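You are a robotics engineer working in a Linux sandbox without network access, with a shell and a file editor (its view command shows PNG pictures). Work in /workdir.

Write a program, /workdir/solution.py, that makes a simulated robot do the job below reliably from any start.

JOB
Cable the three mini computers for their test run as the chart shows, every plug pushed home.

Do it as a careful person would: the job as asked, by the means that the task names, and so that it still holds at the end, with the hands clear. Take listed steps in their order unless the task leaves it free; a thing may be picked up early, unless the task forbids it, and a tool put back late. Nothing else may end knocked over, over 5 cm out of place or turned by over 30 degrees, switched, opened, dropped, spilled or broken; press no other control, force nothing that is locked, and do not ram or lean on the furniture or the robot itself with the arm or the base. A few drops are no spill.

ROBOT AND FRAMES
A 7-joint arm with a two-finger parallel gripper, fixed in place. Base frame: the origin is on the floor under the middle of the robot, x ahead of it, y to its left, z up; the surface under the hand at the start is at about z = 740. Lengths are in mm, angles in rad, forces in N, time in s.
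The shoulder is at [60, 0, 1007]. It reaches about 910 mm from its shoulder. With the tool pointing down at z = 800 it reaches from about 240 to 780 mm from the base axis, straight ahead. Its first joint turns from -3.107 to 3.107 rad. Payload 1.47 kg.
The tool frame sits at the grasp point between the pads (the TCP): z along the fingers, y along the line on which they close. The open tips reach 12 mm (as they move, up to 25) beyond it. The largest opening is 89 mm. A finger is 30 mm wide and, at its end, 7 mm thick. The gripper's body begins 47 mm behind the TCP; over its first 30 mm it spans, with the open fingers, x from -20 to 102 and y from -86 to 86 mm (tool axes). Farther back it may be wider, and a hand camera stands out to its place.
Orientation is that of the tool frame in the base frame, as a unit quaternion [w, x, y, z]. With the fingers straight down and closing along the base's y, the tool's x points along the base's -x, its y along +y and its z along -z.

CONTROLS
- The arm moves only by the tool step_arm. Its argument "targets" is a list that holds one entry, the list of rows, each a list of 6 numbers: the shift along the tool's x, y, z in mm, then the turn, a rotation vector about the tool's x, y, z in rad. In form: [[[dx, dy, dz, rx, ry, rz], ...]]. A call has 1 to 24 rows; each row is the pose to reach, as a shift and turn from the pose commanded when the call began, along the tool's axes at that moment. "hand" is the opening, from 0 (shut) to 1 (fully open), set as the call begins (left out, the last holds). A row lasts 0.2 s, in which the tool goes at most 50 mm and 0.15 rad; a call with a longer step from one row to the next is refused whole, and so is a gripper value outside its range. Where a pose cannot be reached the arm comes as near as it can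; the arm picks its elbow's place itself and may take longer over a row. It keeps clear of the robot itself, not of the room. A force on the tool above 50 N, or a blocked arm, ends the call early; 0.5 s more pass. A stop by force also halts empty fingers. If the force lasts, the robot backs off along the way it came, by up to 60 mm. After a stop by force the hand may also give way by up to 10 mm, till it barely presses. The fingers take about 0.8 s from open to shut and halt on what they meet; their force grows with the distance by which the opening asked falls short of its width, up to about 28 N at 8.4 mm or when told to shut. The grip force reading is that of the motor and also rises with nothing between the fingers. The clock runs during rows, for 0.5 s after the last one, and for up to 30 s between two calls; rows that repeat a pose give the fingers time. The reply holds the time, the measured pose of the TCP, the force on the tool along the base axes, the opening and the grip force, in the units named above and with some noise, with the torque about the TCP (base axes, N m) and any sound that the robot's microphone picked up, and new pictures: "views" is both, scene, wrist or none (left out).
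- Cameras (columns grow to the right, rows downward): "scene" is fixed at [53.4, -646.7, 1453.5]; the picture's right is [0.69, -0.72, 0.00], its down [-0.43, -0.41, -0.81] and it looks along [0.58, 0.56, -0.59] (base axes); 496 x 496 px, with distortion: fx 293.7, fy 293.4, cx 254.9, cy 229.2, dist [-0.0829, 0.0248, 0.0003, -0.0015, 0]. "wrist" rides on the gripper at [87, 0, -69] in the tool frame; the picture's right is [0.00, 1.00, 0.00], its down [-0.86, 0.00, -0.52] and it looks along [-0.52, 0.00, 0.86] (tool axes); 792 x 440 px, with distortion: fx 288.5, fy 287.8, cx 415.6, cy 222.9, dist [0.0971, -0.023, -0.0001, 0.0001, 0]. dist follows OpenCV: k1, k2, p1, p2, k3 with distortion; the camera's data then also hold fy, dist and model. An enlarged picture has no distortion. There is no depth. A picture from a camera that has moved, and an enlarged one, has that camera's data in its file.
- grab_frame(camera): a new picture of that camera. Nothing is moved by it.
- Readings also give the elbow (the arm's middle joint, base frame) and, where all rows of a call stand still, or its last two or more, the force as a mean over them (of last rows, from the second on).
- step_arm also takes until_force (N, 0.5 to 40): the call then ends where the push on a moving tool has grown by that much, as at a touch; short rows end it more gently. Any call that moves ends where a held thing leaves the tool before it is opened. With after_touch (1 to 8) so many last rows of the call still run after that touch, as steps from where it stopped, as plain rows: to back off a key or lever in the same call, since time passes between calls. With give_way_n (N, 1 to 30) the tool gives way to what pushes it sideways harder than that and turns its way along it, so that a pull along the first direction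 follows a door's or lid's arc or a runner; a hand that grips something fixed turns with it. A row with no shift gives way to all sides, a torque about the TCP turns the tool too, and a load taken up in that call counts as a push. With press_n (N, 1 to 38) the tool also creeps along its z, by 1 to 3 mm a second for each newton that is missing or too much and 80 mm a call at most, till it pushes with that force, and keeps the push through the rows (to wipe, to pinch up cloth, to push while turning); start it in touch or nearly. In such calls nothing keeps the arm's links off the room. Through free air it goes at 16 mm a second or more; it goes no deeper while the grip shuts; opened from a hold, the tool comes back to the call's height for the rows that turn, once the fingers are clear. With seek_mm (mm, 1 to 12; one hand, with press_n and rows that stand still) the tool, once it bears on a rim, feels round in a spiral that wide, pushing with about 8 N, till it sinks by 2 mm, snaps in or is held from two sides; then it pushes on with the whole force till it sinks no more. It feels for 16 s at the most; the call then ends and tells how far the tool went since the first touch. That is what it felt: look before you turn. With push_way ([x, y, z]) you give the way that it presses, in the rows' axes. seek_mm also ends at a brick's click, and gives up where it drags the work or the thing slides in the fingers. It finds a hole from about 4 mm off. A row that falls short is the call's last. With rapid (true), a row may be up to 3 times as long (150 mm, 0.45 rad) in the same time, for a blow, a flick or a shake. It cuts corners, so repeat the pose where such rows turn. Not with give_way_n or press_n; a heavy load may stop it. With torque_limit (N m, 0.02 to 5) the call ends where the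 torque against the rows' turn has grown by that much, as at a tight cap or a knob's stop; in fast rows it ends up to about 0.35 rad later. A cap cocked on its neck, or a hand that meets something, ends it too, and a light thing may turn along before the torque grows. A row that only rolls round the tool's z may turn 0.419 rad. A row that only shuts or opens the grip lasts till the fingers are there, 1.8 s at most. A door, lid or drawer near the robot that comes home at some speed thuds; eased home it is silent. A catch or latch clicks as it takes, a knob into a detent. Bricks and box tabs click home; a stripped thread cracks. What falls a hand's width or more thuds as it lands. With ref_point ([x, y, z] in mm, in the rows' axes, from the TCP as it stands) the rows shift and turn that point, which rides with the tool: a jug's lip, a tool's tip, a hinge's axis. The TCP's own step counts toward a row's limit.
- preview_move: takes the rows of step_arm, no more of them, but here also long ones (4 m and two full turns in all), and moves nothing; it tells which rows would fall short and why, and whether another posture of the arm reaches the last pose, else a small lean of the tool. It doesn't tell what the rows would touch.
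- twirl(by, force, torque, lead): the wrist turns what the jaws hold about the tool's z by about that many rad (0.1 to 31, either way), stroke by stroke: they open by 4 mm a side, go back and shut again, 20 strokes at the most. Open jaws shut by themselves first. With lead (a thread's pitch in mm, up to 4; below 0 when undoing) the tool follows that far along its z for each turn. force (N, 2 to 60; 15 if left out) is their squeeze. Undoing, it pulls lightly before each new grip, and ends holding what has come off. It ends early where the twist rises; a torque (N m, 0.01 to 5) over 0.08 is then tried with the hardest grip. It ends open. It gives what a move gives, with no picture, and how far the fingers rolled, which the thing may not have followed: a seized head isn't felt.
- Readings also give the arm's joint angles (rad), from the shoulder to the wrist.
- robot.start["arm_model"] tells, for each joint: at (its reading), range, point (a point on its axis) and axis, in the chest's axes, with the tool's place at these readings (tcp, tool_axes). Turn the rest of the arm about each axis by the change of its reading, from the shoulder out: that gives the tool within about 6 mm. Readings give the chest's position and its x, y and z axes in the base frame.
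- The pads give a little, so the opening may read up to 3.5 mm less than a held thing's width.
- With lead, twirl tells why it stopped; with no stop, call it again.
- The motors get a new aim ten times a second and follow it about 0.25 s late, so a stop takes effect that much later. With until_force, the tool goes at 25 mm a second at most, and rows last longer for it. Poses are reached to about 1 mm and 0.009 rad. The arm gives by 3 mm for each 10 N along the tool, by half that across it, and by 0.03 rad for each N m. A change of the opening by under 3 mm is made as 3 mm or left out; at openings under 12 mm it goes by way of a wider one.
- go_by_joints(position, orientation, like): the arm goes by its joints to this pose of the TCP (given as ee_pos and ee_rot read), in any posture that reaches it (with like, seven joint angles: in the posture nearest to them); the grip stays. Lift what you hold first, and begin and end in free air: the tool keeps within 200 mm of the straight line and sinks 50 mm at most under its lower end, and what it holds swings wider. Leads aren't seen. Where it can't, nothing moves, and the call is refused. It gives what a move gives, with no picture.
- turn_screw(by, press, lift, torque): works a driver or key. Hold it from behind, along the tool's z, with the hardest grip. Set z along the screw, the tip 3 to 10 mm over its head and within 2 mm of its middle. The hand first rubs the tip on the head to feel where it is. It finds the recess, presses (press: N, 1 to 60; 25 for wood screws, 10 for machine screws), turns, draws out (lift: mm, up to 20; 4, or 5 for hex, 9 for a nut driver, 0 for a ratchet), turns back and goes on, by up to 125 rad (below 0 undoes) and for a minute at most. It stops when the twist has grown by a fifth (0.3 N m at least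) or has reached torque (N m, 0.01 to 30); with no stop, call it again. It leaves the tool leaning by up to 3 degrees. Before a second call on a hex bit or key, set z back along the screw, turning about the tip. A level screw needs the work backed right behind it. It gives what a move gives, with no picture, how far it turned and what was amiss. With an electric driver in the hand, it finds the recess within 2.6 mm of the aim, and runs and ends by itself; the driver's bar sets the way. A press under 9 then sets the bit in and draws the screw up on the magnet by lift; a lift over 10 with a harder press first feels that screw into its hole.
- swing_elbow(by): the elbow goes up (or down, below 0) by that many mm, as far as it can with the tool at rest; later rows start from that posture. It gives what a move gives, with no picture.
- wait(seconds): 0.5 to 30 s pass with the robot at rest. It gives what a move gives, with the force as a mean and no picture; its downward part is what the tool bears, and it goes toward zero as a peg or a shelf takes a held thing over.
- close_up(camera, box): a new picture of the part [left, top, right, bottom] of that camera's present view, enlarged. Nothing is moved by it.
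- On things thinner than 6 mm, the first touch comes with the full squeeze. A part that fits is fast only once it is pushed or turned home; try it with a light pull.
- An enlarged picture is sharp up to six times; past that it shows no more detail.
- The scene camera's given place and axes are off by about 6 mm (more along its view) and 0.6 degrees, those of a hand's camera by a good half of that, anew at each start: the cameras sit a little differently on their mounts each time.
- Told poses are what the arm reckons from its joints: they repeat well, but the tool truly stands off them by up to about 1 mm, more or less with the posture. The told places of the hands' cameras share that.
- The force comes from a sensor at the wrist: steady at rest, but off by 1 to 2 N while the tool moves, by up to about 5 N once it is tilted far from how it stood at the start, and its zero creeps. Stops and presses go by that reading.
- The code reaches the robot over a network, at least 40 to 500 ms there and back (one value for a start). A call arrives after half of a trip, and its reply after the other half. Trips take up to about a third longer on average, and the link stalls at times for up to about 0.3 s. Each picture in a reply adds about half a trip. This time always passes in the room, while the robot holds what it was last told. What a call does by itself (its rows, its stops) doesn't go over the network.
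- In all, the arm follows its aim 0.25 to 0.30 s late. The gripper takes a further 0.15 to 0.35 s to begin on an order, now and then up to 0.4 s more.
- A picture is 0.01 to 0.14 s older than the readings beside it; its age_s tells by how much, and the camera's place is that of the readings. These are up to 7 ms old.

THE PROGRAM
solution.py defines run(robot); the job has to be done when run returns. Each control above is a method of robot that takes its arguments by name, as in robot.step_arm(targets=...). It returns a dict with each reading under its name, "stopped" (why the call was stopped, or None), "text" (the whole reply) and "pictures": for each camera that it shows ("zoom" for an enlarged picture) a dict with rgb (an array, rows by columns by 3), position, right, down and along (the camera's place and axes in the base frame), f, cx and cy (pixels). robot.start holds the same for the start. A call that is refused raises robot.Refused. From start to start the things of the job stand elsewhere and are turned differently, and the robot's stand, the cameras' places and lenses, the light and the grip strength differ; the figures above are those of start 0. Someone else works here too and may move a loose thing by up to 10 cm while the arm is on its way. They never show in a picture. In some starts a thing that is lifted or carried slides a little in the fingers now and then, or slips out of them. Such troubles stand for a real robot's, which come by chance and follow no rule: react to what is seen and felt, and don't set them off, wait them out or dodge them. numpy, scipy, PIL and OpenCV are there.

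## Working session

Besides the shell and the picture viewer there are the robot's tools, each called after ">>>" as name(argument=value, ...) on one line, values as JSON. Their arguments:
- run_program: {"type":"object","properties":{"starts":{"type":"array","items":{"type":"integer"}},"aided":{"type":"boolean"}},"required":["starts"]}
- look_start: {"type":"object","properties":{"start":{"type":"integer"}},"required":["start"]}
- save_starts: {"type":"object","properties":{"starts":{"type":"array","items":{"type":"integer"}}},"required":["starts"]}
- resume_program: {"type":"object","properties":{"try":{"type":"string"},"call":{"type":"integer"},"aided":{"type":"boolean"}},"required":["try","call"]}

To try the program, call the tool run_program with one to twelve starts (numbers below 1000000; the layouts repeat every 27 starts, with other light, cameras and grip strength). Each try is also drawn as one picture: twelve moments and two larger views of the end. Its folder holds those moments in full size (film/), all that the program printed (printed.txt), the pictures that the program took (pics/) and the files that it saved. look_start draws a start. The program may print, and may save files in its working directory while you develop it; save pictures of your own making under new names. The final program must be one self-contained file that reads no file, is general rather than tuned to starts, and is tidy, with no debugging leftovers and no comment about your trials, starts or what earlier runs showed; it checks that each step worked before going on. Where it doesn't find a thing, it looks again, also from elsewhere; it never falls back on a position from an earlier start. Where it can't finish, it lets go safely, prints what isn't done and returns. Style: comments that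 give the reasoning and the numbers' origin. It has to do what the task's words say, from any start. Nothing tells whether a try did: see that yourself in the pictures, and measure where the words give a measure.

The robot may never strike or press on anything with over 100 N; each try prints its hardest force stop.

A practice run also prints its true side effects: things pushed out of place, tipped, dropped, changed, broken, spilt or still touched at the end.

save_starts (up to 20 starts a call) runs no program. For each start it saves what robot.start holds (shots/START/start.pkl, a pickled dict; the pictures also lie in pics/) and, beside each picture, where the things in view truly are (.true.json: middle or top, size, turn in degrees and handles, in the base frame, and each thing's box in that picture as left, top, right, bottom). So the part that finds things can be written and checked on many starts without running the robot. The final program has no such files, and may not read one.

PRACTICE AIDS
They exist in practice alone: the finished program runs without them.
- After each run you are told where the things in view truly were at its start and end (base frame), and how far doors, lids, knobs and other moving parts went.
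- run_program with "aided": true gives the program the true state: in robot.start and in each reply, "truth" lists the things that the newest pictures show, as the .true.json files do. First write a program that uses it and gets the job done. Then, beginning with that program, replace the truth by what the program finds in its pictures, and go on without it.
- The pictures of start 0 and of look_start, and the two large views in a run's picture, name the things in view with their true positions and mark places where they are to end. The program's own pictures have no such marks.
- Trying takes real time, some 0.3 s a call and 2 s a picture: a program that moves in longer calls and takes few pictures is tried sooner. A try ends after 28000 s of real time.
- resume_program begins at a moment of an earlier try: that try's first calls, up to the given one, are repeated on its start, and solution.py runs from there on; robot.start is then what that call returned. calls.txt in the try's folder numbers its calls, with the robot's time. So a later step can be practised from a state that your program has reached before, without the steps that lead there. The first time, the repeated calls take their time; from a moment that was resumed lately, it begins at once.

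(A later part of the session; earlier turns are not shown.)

```bash
cd /workdir/my; cat src/d_scene.py; cat t18.py; cat rect.py; ls /workdir; ls /workdir/runs 2>/dev/null | tail -40
```

```text
# ---------------------------------------------------------------- plugs and cords

EDGE_RADIUS = 1.5    # the rounding of a plug body's edges


class Plug:
    """A plug's pose: the middle of its body, and axes with x toward the nose and z up.

    Its top and bottom are alike.  Standing on its side, it has its width and height exchanged.
    """

    def __init__(self, colour, centre, axes, on_side=False):
        self.colour, self.kind, self.on_side = colour, KIND[colour], on_side
        self.centre, self.axes = np.array(centre, float), axes
        self.half = np.r_[BODY, (self.kind.width, self.kind.height)[::-1 if on_side else 1]] / 2
        self.score = 0.0
        self.socket = None      # its name, once the plug sits in one

    @property
    def yaw(self):
        return np.arctan2(self.axes[1, 0], self.axes[0, 0])

    @property
    def pitch(self):
        return np.arcsin(self.axes[2, 0])

    @property
    def roll(self):
        return np.arctan2(self.axes[2, 1], self.axes[2, 2])

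    @property
    def tail(self):
        """Where the cord leaves the boot."""
        return self.centre - self.axes[:, 0] * (BODY / 2 + BOOT)

    def outline(self, eye):
        """Points on the plug's outline as seen from eye, and their outward normals."""
        eye = (eye - self.centre) @ self.axes
        core = self.half - EDGE_RADIUS
        points, normals = [], []
        for along, a, b in ((0, 1, 2), (1, 2, 0), (2, 0, 1)):
            for sign_a, sign_b in itertools.product((1, -1), repeat=2):
                facing_a, facing_b = sign_a * eye[a] - core[a], sign_b * eye[b] - core[b]
                if facing_a * facing_b >= 0:     # on the outline just one of an edge's faces is seen
                    continue
                corner, normal = np.zeros(3), np.zeros(3)
                corner[[a, b]] = sign_a * core[a], sign_b * core[b]
                normal[[a, b]] = unit(np.array([sign_a * abs(facing_b), sign_b * abs(facing_a)]))
                for s in np.linspace(-0.85, 0.85, int(core[along] / 1.3)) * core[along]:
                    points.append(corner + s * np.eye(3)[along] + EDGE_RADIUS * normal)
                    normals.append(normal)
        # The boot tapers from a radius of 4.25 to 2.75.
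        boot = np.array([(-BODY / 2 - s, 0, 0) for s in np.linspace(0.2, 1, 5) * BOOT])
        radius = np.linspace(3.95, 2.75, 5)[:, None]
        side = unit(np.cross((1, 0, 0), eye))
        points, normals = np.array(points), np.array(normals)
        # Leave out what the boot covers of the body's outline, and the body of the boot's.
        by_boot = (points[:, 0] < -core[0] + 0.1) & (abs(points @ side) < 5.5) & (normals[:, 0] < -0.3)
        points, normals = points[~by_boot], normals[~by_boot]
        for sign in (1, -1):
            flank = boot + sign * radius * side
            reach = (-BODY / 2 - flank[:, :1]) / (eye - flank)[:, :1]
            behind_body = (abs(flank + reach * (eye - flank))[:, 1:] < self.half[1:] + 1).all(1)
            points = np.r_[points, flank[~behind_body]]
            normals = np.r_[normals, np.tile(sign * side, ((~behind_body).sum(), 1))]
        return points @ self.axes.T + self.centre, normals @ self.axes.T

    def edges(self, views, span):
        """Along each outline normal: what the pixels are, in steps of 0.4 mm."""
        steps = np.arange(-span, span + 0.01, 0.4)
        found = []
        for view in views:
            points, normals = self.outline(view.position)
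            labels = view.sample(view.labels, points[:, None] + steps[:, None] * normals[:, None], cv2.INTER_NEAREST)
            found.append((points, normals, labels))
        return (*(np.concatenate(part) for part in zip(*found)), steps)

    def align(self, views, bench, flat):
        """Move the plug till its outline lies on the pictures' edges from its colour to the bench."""
        for span in (6.0, 6.0, 4.8, 4.0, 3.2, 2.8, 2.8):
            points, normals, labels, steps = self.edges(views, span)
            own, bare = labels == self.colour, labels == BENCH
            edge = own[:, :-3] & own[:, 1:-2] & bare[:, 2:-1] & bare[:, 3:]
            offsets = np.where(edge, steps[1:-2] + 0.2, np.inf)
            offset = offsets[np.arange(len(points)), abs(offsets).argmin(1)]
            seen = np.isfinite(offset)
            if seen.sum() < 15:
                return self
            offset = offset[seen]
            rows = np.c_[normals, np.cross(points - self.centre, normals)][seen]
            weight = 1 / np.sqrt(1 + (offset / (0.15 * span)) ** 2)
            # Either it must lie flat on the bench, or it merely tends to be level and above it.
            lowest = self.centre[2] - abs(self.axes[2]) @ (self.half - EDGE_RADIUS) - EDGE_RADIUS - bench
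            level = heading(self.yaw)
            firmness = np.array((1000, 1000, 100) if flat else (8, 8, 3 * (lowest < 0)))
            prior = np.array([np.r_[0, 0, 0, level], np.r_[0, 0, 0, np.cross(level, (0, 0, 1))], np.eye(6)[2]])
            wanted = -firmness * (wrap(4 * self.roll) / 4, self.pitch, lowest)
            damping = np.diag([0.5] * 3 + [5.0] * 3)
            step = np.linalg.lstsq(np.r_[rows * weight[:, None], prior * firmness[:, None], damping],
                                   np.r_[offset * weight, wanted, np.zeros(6)], rcond=None)[0]
            self.centre = self.centre + step[:3]
            self.axes = turn(step[3:]) @ self.axes
        self.score = self.likeness(views)
        return self

    def fit(self, views, bench):
        """Find its pose nearby.  Shadows can mimic ten degrees of pitch, so lying flat has the benefit of the doubt."""
        views = sorted((v for v in views if v.sample(v.labels, self.centre[None, None], cv2.INTER_NEAREST)),
                       key=lambda v: np.linalg.norm(v.position - self.centre))[:6]
        if len(views) > 1:
            self.align(views, bench, False)
            flat = Plug(self.colour, np.r_[self.centre[:2], bench + self.half[2]], frame(self.yaw), self.on_side)
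            if flat.align(views, bench, True).score > max(self.score - 0.12, 0):
                self.centre, self.axes, self.score = flat.centre, flat.axes, max(flat.score, self.score)
        return self

    def likeness(self, views):
        """1 where the outline has the plug's colour inside it and the bench outside, all round."""
        _, _, labels, _ = self.edges(views, 1.6)
        inner, outer = labels[:, 0], labels[:, -1]
        agree = np.sum((inner == self.colour) & (outer == BENCH))
        touching = np.sum((inner == self.colour) & (outer > BENCH) & (outer != self.colour))
        hidden = np.sum((inner > BENCH) & (inner != self.colour))
        known = np.sum((inner != UNKNOWN) & (outer != UNKNOWN))
        return (agree + 0.8 * touching + 0.4 * hidden - 1.5 * np.sum(inner == BENCH)) / (known + 5)


class Scene:
    """The space over the bench, carved by several views into cells of each lead's colour."""
    CELL = np.array([1.5, 1.5, 3.0])
    LEVELS = 21      # up to just above the sockets

    def __init__(self, views, rail, near, far):
        self.views, self.rail = views, rail
        self.origin = np.array([*near, rail.bench + CORD_RADIUS])
        nx, ny = np.ceil((np.array(far) - near) / self.CELL[:2]).astype(int)
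        warps = [[view.matrix @ np.c_[(0, self.CELL[1], 0), (self.CELL[0], 0, 0),
                                      self.origin + (0, 0, level * self.CELL[2]) - view.position]
                  for level in range(self.LEVELS)] for view in views]

        def spread(image, levels):
            """Each cell gets the value of the pixel that looks through it."""
            flags = cv2.INTER_NEAREST | cv2.WARP_INVERSE_MAP
            return np.array([cv2.warpPerspective(image, warp, (ny, nx), flags=flags) for warp in levels])

        votes = np.zeros((BLACK + 1, self.LEVELS, nx, ny), np.uint8)
        for view, levels in zip(views, warps):
            cells = spread(view.labels, levels)
            for label in range(BENCH, BLACK + 1):
                votes[label] += cells == label
        most, bare, seen = votes[YELLOW:].max(0), votes[BENCH], votes.sum(0, dtype=np.uint8)
        support = most * ((most >= 2) & (most >= 5 * bare) & (2 * most >= seen))
        # Two views can meet in a ghost.  A cell is kept if, for some view, nothing
        # along its line of sight is borne out by more views.
        solid = np.zeros(support.shape, bool)
        for view, levels in zip(views, warps):
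            best = np.max([cv2.warpPerspective(plane, warp, view.size, flags=cv2.INTER_NEAREST)
                           for plane, warp in zip(support, levels)], 0)
            best = spread(cv2.dilate(best, square(3)) * (view.labels > BENCH), levels)
            solid |= (best > 0) & (support >= np.minimum(best, 4))
        cells = np.where(solid, YELLOW + votes[YELLOW:].argmax(0), np.where(seen > 1, BENCH, UNKNOWN))
        self.cells = np.ascontiguousarray(cells.astype(np.uint8).transpose(1, 2, 0))
        self.well_seen = seen[2] >= 2
        parts, _ = ndimage.label(self.cells > BENCH, np.ones((3, 3, 3)))
        real = (np.bincount(parts.ravel()) >= 40)[parts] & (parts > 0)      # 40 cells are 10 mm of cord
        self.obstacles = self.origin + np.argwhere(real) * self.CELL, self.cells[real]
        self.tolls = {}

    def at(self, points, cells=None):
        cells = self.cells if cells is None else cells
        index = np.rint((points - self.origin) / self.CELL).astype(int)
        index[..., 2] = np.maximum(index[..., 2], 0)
        inside = ((index >= 0) & (index < cells.shape)).all(-1)
        index[~inside] = 0
        return cells[index[..., 0], index[..., 1], index[..., 2]] * inside

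    def forget(self, path):
        """Keep later traces off the cord along this path."""
        points = self.obstacles[0]
        near = points[cKDTree(path).query(points)[0] < 6]
        self.cells[tuple(np.rint((near - self.origin) / self.CELL).astype(int).T)] = UNKNOWN
        self.tolls.clear()

    def guess_plugs(self, colour, spot, on_side, roll):
        """Try a plug's shape all ways round near this spot, and fit the best two to the pictures."""
        half = Plug(colour, spot, None, on_side).half[1]
        body = lattice(np.linspace(-12, 12, 7), np.array([-1, 0, 1]) * (half - 1.5), (-3, 3)).reshape(-1, 3)
        boot = lattice(np.linspace(-16, -28, 7), (-1, 1), (0,)).reshape(-1, 3)
        around = np.r_[lattice(np.linspace(-12, 12, 5), np.array([-1, 1]) * (half + 3), (0,)).reshape(-1, 3),
                       lattice((-20, -24), (-6.5, 6.5), (0,)).reshape(-1, 3),
                       lattice((19, 23), (-4.5, 4.5), (0,)).reshape(-1, 3)]
        weights = np.r_[[1 / len(body)] * len(body), [0.4 / len(boot)] * len(boot), [-0.5 / len(around)] * len(around)]
        frames = np.array([frame(yaw) for yaw in np.arange(0, 2 * np.pi, np.pi / 12)])
        shifts = lattice(np.arange(-9, 9.1, 3), (-2, 0, 2), (-3, 0, 3)).reshape(-1, 3)
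        turned = np.einsum("fij,spj->fspi", frames, shifts[:, None] + np.r_[body, boot, around])
        fits = (self.at(spot + turned) == colour) @ weights
        ways = fits.max(1)
        peaks = np.argsort(-ways * (ways >= ndimage.maximum_filter1d(ways, 5, mode="wrap")))[:2]
        guesses = [Plug(colour, spot + frames[f] @ shifts[fits[f].argmax()], frames[f] @ frame(0, 0, roll), on_side)
                   for f in peaks if ways[f] > 0.6]
        return [plug.fit(self.views, self.rail.bench) for plug in guesses]

    def find_plugs(self, colour):
        """Plugs are where the colour is too thick for a cord."""
        thick = ndimage.uniform_filter((self.cells == colour).astype(np.float32), (7, 7, 3))
        plugs = []
        for _ in range(12):
            cell = np.array(np.unravel_index(thick.argmax(), thick.shape))
            if thick.max() < 0.6:
                break
            i, j, k = np.maximum(cell - (7, 7, 5), 0)
            thick[i:cell[0] + 8, j:cell[1] + 8, k:cell[2] + 6] = 0
            spot = self.origin + cell * self.CELL
            # Only the flat video plug looks different when it stands on its side or leans on a cord.
            for pose in ((False, 0), (True, 0), (False, 0.65), (False, -0.65))[:4 if KIND[colour] is VIDEO else 1]:
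                if not any(p.score > 0.7 and np.linalg.norm(spot - p.centre) < 16 for p in plugs):
                    plugs += self.guess_plugs(colour, spot, *pose)
        kept = []
        for plug in sorted(plugs, key=lambda p: -p.score):
            if plug.score > 0.3 and all(np.linalg.norm(plug.centre - p.centre) > 13 for p in kept):
                kept.append(plug)
        return kept

    def trace(self, start, ends):
        """Follow the cord from the plug start.  For each of ends: (cost, path) of the best way to it.

        A beam search over place and heading.  Leaving the colour and bending cost; the cord's known
        length tells its own far end from a neighbour's where cords cross or run side by side.
        An end of None stands for wherever the cord is last seen.
        """
        if start.colour not in self.tolls:
            own = ndimage.uniform_filter((self.cells == start.colour).astype(np.float32), (3, 3, 1))
            covered = ndimage.maximum_filter((self.cells != BENCH) & (self.cells != start.colour), (3, 3, 3))
            self.tolls[start.colour] = (1 - np.minimum(1.5 * own, 1)) * np.where(covered, 0.25, 1).astype(np.float32) - 0.25
        tolls, length, stride = self.tolls[start.colour], CORD_LENGTH[start.colour], 5.0
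        bend, climb = lattice(np.linspace(-0.48, 0.48, 9), (-3.0, 0.0, 3.0)).reshape(-1, 2).T
        place, yaw, cost = start.tail[None], np.array([start.yaw + np.pi]), np.zeros(1)
        history, best = [], [(np.inf, None)] * len(ends)
        for step in range(1, int((length + 30) / stride)):
            parent = np.repeat(np.arange(len(yaw)), len(bend))
            yaw = (yaw[:, None] + bend).ravel()
            rise = np.tile(climb, len(place))
            place = place[parent] + heading(yaw) * np.sqrt(stride ** 2 - 0.5 * rise ** 2)[:, None]
            place[:, 2] = np.maximum(place[:, 2] + rise, self.origin[2])
            cost = (cost[:, None] + 2 * bend ** 2 + 0.03 * abs(climb)).ravel() + self.at(place, tolls) + 0.25
            order = np.argsort(cost)[:4000]
            state = np.rint(np.c_[place[order] / (3, 3, 4), yaw[order] / 0.24]).astype(np.int64)
            keep = order[np.sort(np.unique(state @ (10 ** 9, 10 ** 6, 10 ** 3, 1), return_index=True)[1])[:500]]
            place, yaw, cost = place[keep], yaw[keep], cost[keep]
            history.append((place, parent[keep]))
            for k, end in enumerate(ends):
                total = cost - 0.2 * step      # a little less than a step over unseen ground costs
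                if end is not None:
                    offset = (end.tail - place) @ end.axes
                    total = (cost + np.sum((offset / (5, 3, 5)) ** 2, 1) + (wrap(yaw - end.yaw) / 0.4) ** 2
                             + ((step * stride + offset[:, 0] - length) / 7) ** 2)
                if total.min() < best[k][0]:
                    path, i = [], total.argmin()
                    for places, parents in history[::-1]:
                        path.append(places[i])
                        i = parents[i]
                    best[k] = total.min(), np.array([start.tail] + path[::-1])
        return best


from t14 import *
from multiprocessing import Pool
def crossings(leads,sc):
    out=[[] for _ in leads]
    for (i,a),(k,b) in itertools.combinations(enumerate(leads),2):
        A,B=(ndimage.uniform_filter1d(l.path,3,axis=0,mode='nearest') for l in (a,b))
        da,db=np.diff(A,axis=0)[:,None,:2],np.diff(B,axis=0)[None,:,:2]; w=B[None,:-1,:2]-A[:-1,None,:2]
        cr=lambda u,v:u[...,0]*v[...,1]-u[...,1]*v[...,0]
        den=cr(da,db)+1e-9; s,t=cr(w,db)/den,cr(w,da)/den
        for m,n in np.argwhere((s>=0)&(s<1)&(t>=0)&(t<1)):
            p=A[m]+s[m,n]*(A[m+1]-A[m]); q=B[n]+t[m,n]*(B[n+1]-B[n]); c=(p+q)/2
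            lab=np.concatenate([v.sample(v.labels,(c+lattice((-1,0,1),(-1,0,1),(0,2))).reshape(1,-1,3),0).ravel() for v in sc.views])
            va,vb=np.sum(lab==a.colour),np.sum(lab==b.colour); top=va>vb; sure=abs(va-vb)/(va+vb+1)
            out[i].append((m,k,top,sure)); out[k].append((n,i,not top,sure))
    return out
def one(run):
    j,sc=first(run); L=sorted(j.leads,key=lambda l:(l.colour,-l.ends[0].centre[1])); N='yrgbABC'
    X=crossings(L,sc)
    return '%2d %s: '%(int(run.split('start')[1])%27,run[4:])+' | '.join(N[i]+': '+' '.join('%s%s%d%s'%('+' if t else '-',N[k],m,'?'*int(s<0.2)) for m,k,t,s in sorted(x)) for i,x in enumerate(X) if x)
if __name__=='__main__':
    runs={}
    for d in sorted(glob.glob('/workdir/runs/0[123]*_start*')):
        r=os.path.basename(d)
        if r[:3] in('011','013','014','022','023','024','027','032','033','035'): runs[int(r.split('start')[1])%27]=r
    R=[runs[k] for k in sorted(runs)]+['033_start193','035_start129']
    for l in Pool(4).map(one,R):
        if not l.endswith(': '): print(l)
    print(sorted(runs))
# rect.py RUN y0 y1 n n ...: pictures of a run seen from above
import glob,json,cv2,numpy as np,sys
d=glob.glob('/workdir/runs/'+sys.argv[1]+'*')[0]+'/pics/'
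def rect(n):
    j=json.load(open(d+'%03d_wrist.json'%n)); im=cv2.imread(d+'%03d_wrist.png'%n)
    x,y=np.meshgrid(np.arange(640,330,-1.),np.arange(float(sys.argv[2]),float(sys.argv[3]),-1.),indexing='ij'); p=np.stack([x,y,0*x+748],-1)-j['position']
    c=p@np.array([j['right'],j['down'],j['along']]).T; u=c[...,:2]/c[...,2:]; r=(u**2).sum(-1,keepdims=True); u=u*(1+j['dist'][0]*r+j['dist'][1]*r*r)
    o=cv2.remap(im,(u*j['f']+(j['cx'],j['cy'])).astype(np.float32),None,cv2.INTER_LINEAR); cv2.putText(o,str(n),(5,20),0,0.7,(0,0,255),2); return o
out=[rect(int(n)) for n in sys.argv[4:]]
while len(out)%3: out.append(out[0]*0)
cv2.imwrite('w.png',np.vstack([np.hstack(out[k:k+3]) for k in range(0,len(out),3)]))
my
pics
runs
shots
solution.py
start0
032_start119
032_start166
032_start77
032_start78
032_start79
032_start80
032_start81
032_start82
032_start83
032_start84
033_start193
033_start86
033_start87
033_start88
033_start90
033_start91
033_start93
033_start94
033_start95
033_start97
034_start100
034_start101
034_start102
034_start103
034_start104
034_start105
034_start106
034_start107
034_start98
034_start99
035_start102
035_start109
035_start123
035_start127
035_start129
035_start146
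035_start156
035_start220
035_start247
035_start274
```

```bash
cd /workdir/my; cat t14.py; cat debug.py; cat mkexp.sh mkres.py; ls /workdir/runs | grep -E "start(58|85|112|139|166|193|220|247|274|102|129|156|48|75)$"; ls /workdir/runs/035_start220 /workdir/runs/035_start220/pics | head -40
```

```text
from off import *
class J(Job):
    def __init__(s,rail):
        s.rail=rail; s.plugged={}; s.leads=[]; s.postponed=set(); s.tried=defaultdict(list)
def first(run):
    fn='cache_%s.pkl'%run
    L=loadlog(run); model=ArmModel(L[0][2]); V=[]
    for n,kw,r in L[1:]:
        if 'wrist' in r.get('pictures',{}): V.append(View(decoded(r),model))
        if len(V)==23: break
    rail=Rail.find(V[0],740.); V=V[1:]; rail.calibrate(V,model)
    j=J(rail); sc,_=j.take_stock(V[5:11]+V[16:22],COLOURS); return j,sc
if __name__=='__main__':
  rows=[]
  for run in sys.argv[1:]:
    j,sc=first(run); tiles=[]
    for a,b in itertools.combinations(j.leads,2):
        fine=lambda p: np.concatenate([np.linspace(u,v,5,endpoint=False) for u,v in zip(p[:-1],p[1:])])
        A,B=fine(a.path),fine(b.path); d,i=cKDTree(B[:,:2]).query(A[:,:2])
        ks=[k for k in range(len(d)) if d[k]<1.0 and d[k]==d[max(k-10,0):k+10].min()]
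        for k in ks:
            p=np.r_[(A[k,:2]+B[i[k],:2])/2,j.rail.bench+6]
            lab=[int(v.sample(v.labels,p[None,None],0)[0,0]) for v in sc.views]
            print(run,a.colour,b.colour,p.round(),'z',A[k,2].round(),B[i[k],2].round(),'votes',lab.count(a.colour),lab.count(b.colour))
        if ks:
            p=np.r_[A[ks].mean(0)[:2],745]; v=nearviews(sc.views,p)[0]; tiles.append(crop(v,p,50,3)[:300])
    rows+=tiles
  while len(rows)%6: rows.append(rows[0]*0)
  cv2.imwrite('w.png',np.vstack([np.hstack(rows[k:k+6]) for k in range(0,len(rows),6)]))


# ================================================================ development only
import pickle, time, traceback
np.set_printoptions(suppress=True, precision=2, linewidth=200)
_PAL = np.array([(90,90,90),(235,235,235),(0,200,230),(40,40,220),(40,170,40),(220,90,30),(0,0,0)], np.uint8)
_NAMES = '? bench yellow red green blue black'.split()
class _Tap:
    def __init__(s, robot):
        s.r = robot; s.start = robot.start; s.Refused = robot.Refused; s.n = 0
        s.f = open('log.pkl', 'wb'); s.t = open('trace.txt', 'w'); s.dump('start', {}, robot.start); s.depth = 0; s.clock = 0
    def dump(s, name, kw, r):
        r = dict(r); r['pictures'] = {k: dict(p, rgb=cv2.imencode('.png', np.ascontiguousarray(p['rgb']), [cv2.IMWRITE_PNG_COMPRESSION, 1])[1]) for k, p in r.get('pictures', {}).items()}
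        pickle.dump((name, kw, r), s.f); s.f.flush()
    def say(s, *a):
        print(*a, file=s.t, flush=True)
    def __getattr__(s, name):
        def call(**kw):
            r = getattr(s.r, name)(**kw); s.n += 1; s.dump(name, kw, r)
            if 'seek_mm' in kw: _event('seek')
            s.snaps = getattr(s, '__dict__').get('snaps', 0) + ('snap' in r.get('text', '').partition('heard')[2][:30])
            if 'pop' in r.get('text', '').partition('heard')[2][:30]: _event('POP')
            if 'ee_pos' in r:
                s.clock = r['clock']
                extra = [l[:70] for l in r['text'].splitlines() if l.startswith(('heard', 'the tool went', 'stops so'))]
                s.say('      #%d %.0fs' % (s.n, r['clock']), name[:4], {k: (round(v, 2) if isinstance(v, float) else v) for k, v in kw.items() if k in ('hand', 'until_force', 'seek_mm', 'press_n')},
                      r['ee_pos'], 'F', r['force'], 'op', r['opening'], 'j', r['joint angles'][0], r['joint angles'][6], 'REACH' * ('out of reach' in r['text']), (r['stopped'] or '')[:60], *extra)
            return r
        return call
def _topview(sc, k=2):
    c = sc.cells; occ = np.zeros(c.shape, bool); occ[tuple(np.rint((sc.obstacles[0] - sc.origin) / sc.CELL).astype(int).T)] = True
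    top = c.shape[2] - 1 - occ[..., ::-1].argmax(-1)
    lab = np.where(occ.any(-1), np.take_along_axis(c, top[..., None], -1)[..., 0], np.where(sc.well_seen, 1, 0))
    im = _PAL[lab].astype(float); h = np.where(occ.any(-1), top, 0)[..., None] / 30.
    im = (im * (1 - h) + h * np.array([255, 0, 255])).astype(np.uint8)
    im = cv2.resize(im[::-1, ::-1], None, fx=k, fy=k, interpolation=cv2.INTER_NEAREST)
    def px(p):
        p = np.asarray(p, float); i = (p[..., :2] - sc.origin[:2]) / sc.CELL[:2]
        return np.stack([(c.shape[1] - 0.5 - i[..., 1]) * k, (c.shape[0] - 0.5 - i[..., 0]) * k], -1).round().astype(np.int32)
    return im, px
def _drawplug(im, px, p, col=(255, 0, 255)):
    c = np.array([(1, 1), (1, -1), (-1, -1), (-1, 1)]) * p.half[:2] @ p.axes[:, :2].T + p.centre
    cv2.polylines(im, [px(c)], True, col, 1); cv2.line(im, tuple(map(int, px(p.centre))), tuple(map(int, px(p.centre + 24 * p.axes[:, 0]))), col, 1)
    cv2.putText(im, '%.2f' % p.score, tuple(map(int, px(p.centre + 32 * p.axes[:, 0]) + [-12, 0])), 0, 0.4, col, 1)
def _show(x):
    if isinstance(x, Plug): return '<%s %s y%.0f p%.0f r%.0f s%.2f %s>' % (_NAMES[x.colour], x.centre.round(1), *np.degrees([x.yaw, x.pitch, x.roll]), x.score, x.socket or 'SIDE' * x.on_side)
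    if isinstance(x, Grasp): return '<grasp c%.1f b%.0f %s t%.2f %s e%s>' % (x.cost, x.back, x.gaps, x.tilt, 'shallow' * x.shallow + 'FLIP' * x.flipped, x.entry[:2].round())
    if isinstance(x, Lead): return 'Lead(%s %s n%d)' % (_show(x.ends[0]), _show(x.ends[1]), len(x.path))
    if isinstance(x, Link): return x.left + '-' + x.right
    if isinstance(x, Scene): return 'scene'
    if isinstance(x, float): return '%.2f' % x
    if isinstance(x, np.ndarray): return str(x.round(1)) if x.size < 10 else 'array'
    if isinstance(x, (tuple, list)): return '(' + ', '.join(map(_show, x)) + ')' if not (x and isinstance(x[0], View)) else '%d views' % len(x)
    return str(x)[:40]
_TAP = None; _EVENTS = []; _IM = [None]
def _hook(cls, name, after=None):
    f = getattr(cls, name)
    def g(self, *a, **k):
        t = time.process_time(); r = f(self, *a, **k)
        _TAP.say('%s%s -> %s [%.1fs]' % (name, _show(a), _show(r), time.process_time() - t))
        if after: after(self, a, r)
        return r
    setattr(cls, name, g)
def _stock(job, a, r):
    sc, found = r; im, px = _topview(sc, 2 if len(a) > 2 else 1.5)
    for lead in found:
        cv2.polylines(im, [px(lead.path)], False, (255, 255, 0), 1)
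        for p in lead.ends: _drawplug(im, px, p)
    name = 'top_%03d.png' % _TAP.n; cv2.putText(im, name[:-4], (4, 14), 0, 0.5, (0, 255, 255), 1); cv2.imwrite(name, im); _IM[0] = im, px, name
def _drawgrasp(job, thing, g):
    im, px, name = _IM[0]; tcp, tool = g.pose(thing, job.rail.bench); w = g.opening(thing) / 2
    for e, col in ((g.entry, (0, 200, 200)), (0, (0, 128, 255))):
        for s in (1, -1):
            cv2.polylines(im, [px(np.array([(15, s * w, TIP), (15, s * (w + 8), TIP), (-15, s * (w + 8), TIP), (-15, s * w, TIP)]) @ tool.T + tcp + e)], True, col, 1)
    cv2.putText(im, _show(g), (4, 30), 0, 0.45, (0, 255, 255), 1); cv2.imwrite(name, im)
def _event(text): _EVENTS.append('%s@%d' % (text, _TAP.n))
_hook(Job, 'take_stock', _stock)
_hook(Job, 'best_option', lambda j, a, r: r and _drawgrasp(j, r.plug, r.grasp))
_hook(Job, 'take', lambda j, a, r: (_drawgrasp(j, *a), r or _event('take-fail')))
_hook(Job, 'pick', lambda j, a, r: (a[0].side or _event('flip'), r or _event('pick-fail')))
_hook(Job, 'insert', lambda j, a, r: r or _event('insert-fail'))
for _n in ('pull_out', 'put_down', 'survey_all', 'press_again', 'unplug', 'recover'): _hook(Job, _n, lambda j, a, r, n=_n: _event(n))
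for _n in ('choose', 'push_home', 'is_buried', 'prepare', 'enter', 'is_caught'): _hook(Job, _n)
_hook(Job, 'inspect', lambda j, a, r: (_TAP.say('doubtful', j.doubtful), j.doubtful and _event('doubt:' + ','.join(j.doubtful))))
_hook(Rail, 'calibrate')
_hook(Job, 'tipping_pose', lambda j, a, r: _event('tip' if r else 'no-tip'))
_work = Job.work
def _work2(job, steps):
    _work(job, steps); _event('END snaps=%d' % _TAP.snaps)
    face, green = job.rail.state[:2]; job.turn_to(-200)
    views = [job.look_from(face - dx, green + dy, h).label(job.rail) for dx, dy, h in ((110, 20, 228), (240, -40, 250), (150, -130, 228), (260, -230, 250), (110, -280, 228), (200, -350, 228))]
    sc = Scene(views, job.rail, (face - 300, green - 420), (face + 10, green + 160)); im, px = _topview(sc, 1); out = []
    hubs = [job.home('HUB ' + k, BLACK) for k in 'ABC']
    for c, col in (('RED', (0, 0, 255)), ('GREEN', (0, 200, 0)), ('BLUE', (255, 100, 0))):
        r = sc.trace(job.home(c + ' 12V', BLACK), hubs); k = int(np.argmin([x[0] for x in r])); out.append('%s%.0f' % ('ABC'[k], r[k][0]))
        if r[k][1] is not None: cv2.polylines(im, [px(r[k][1])], False, col, 1)
    cv2.imwrite('final.png', im); _EVENTS.append('black:' + ','.join(out))
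Job.work = _work2
_run = run
def run(robot):
    global _TAP
    _TAP = _Tap(robot); _EVENTS.clear()
    try: _run(_TAP)
    except Exception:
        _TAP.say(traceback.format_exc()); print(traceback.format_exc()[-900:])
    print('calls', _TAP.n, 'clock', _TAP.clock, *_EVENTS)
#!/bin/bash
# mkexp.sh FILE "extra line": dev build + experiment, for resumed states
cd /workdir/my; ./build.sh dev; (cat $1; echo "$2") >> ../solution.py
sed -i 's/for x, y in ((380, 0), (340, -60), (420, 60), (400, -130)):/for x, y in ((400, -130), (380, 0), (340, -60), (420, 60)):/' ../solution.py
# mkres.py RUN "LOOSE names comma separated" N : build for resuming RUN, with its own calibration injected
exec(open('/workdir/my/off.py').read())
import subprocess
d=glob.glob('/workdir/runs/'+sys.argv[1]+'*')[0]
f=open(d+'/log.pkl','rb'); rs=[]
while len([r for r in rs if r['pictures'].get('wrist')])<24:
    n,kw,r=pickle.load(f)
    for p in r['pictures'].values(): p['rgb']=cv2.imdecode(p['rgb'],1)
    rs.append(r)
m=ArmModel(rs[0]); V=[View(r,m) for r in rs[1:] if r['pictures'].get('wrist')]
rail=Rail.find(V[0],740.); print(rail.calibrate(V[1:],m), rail.state)
subprocess.run(['./build.sh','dev'])
open('/workdir/solution.py','a').write(open('exp3.py').read()+f'''
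LOOSE={sys.argv[2].split(',')!r}; N={sys.argv[3]}
def _prep(job):
    job.rail=Rail(0,0,{rail.bench}); job.rail.state=np.array({rail.state.tolist()}); job.arm.model.errors=np.array({m.errors.tolist()})
    job.arm.note(job.arm.reply); job.arm.take_side(job.arm.side, anew=True); return True
Job.prepare=_prep
''')
014_start48
022_start58
023_start85
024_start112
024_start139
025_start139
026_start139
027_start75
032_start166
033_start193
034_start102
035_start102
035_start129
035_start156
035_start220
035_start247
035_start274
/workdir/runs/035_start220:
calls.txt
film
film.png
final.png
log.pkl
pics
printed.txt
solution.py
top_027.png
top_035.png
top_061.png
top_100.png
top_1007.png
top_1024.png
top_1049.png
top_1055.png
top_106.png
top_1061.png
top_1077.png
top_1095.png
top_1117.png
top_1123.png
top_1141.png
top_1155.png
top_1173.png
top_1196.png
top_1202.png
top_1219.png
top_1234.png
top_1251.png
top_1277.png
top_1283.png
top_130.png
top_1301.png
top_1321.png
top_1339.png
top_1362.png
top_1368.png
top_1391.png
```

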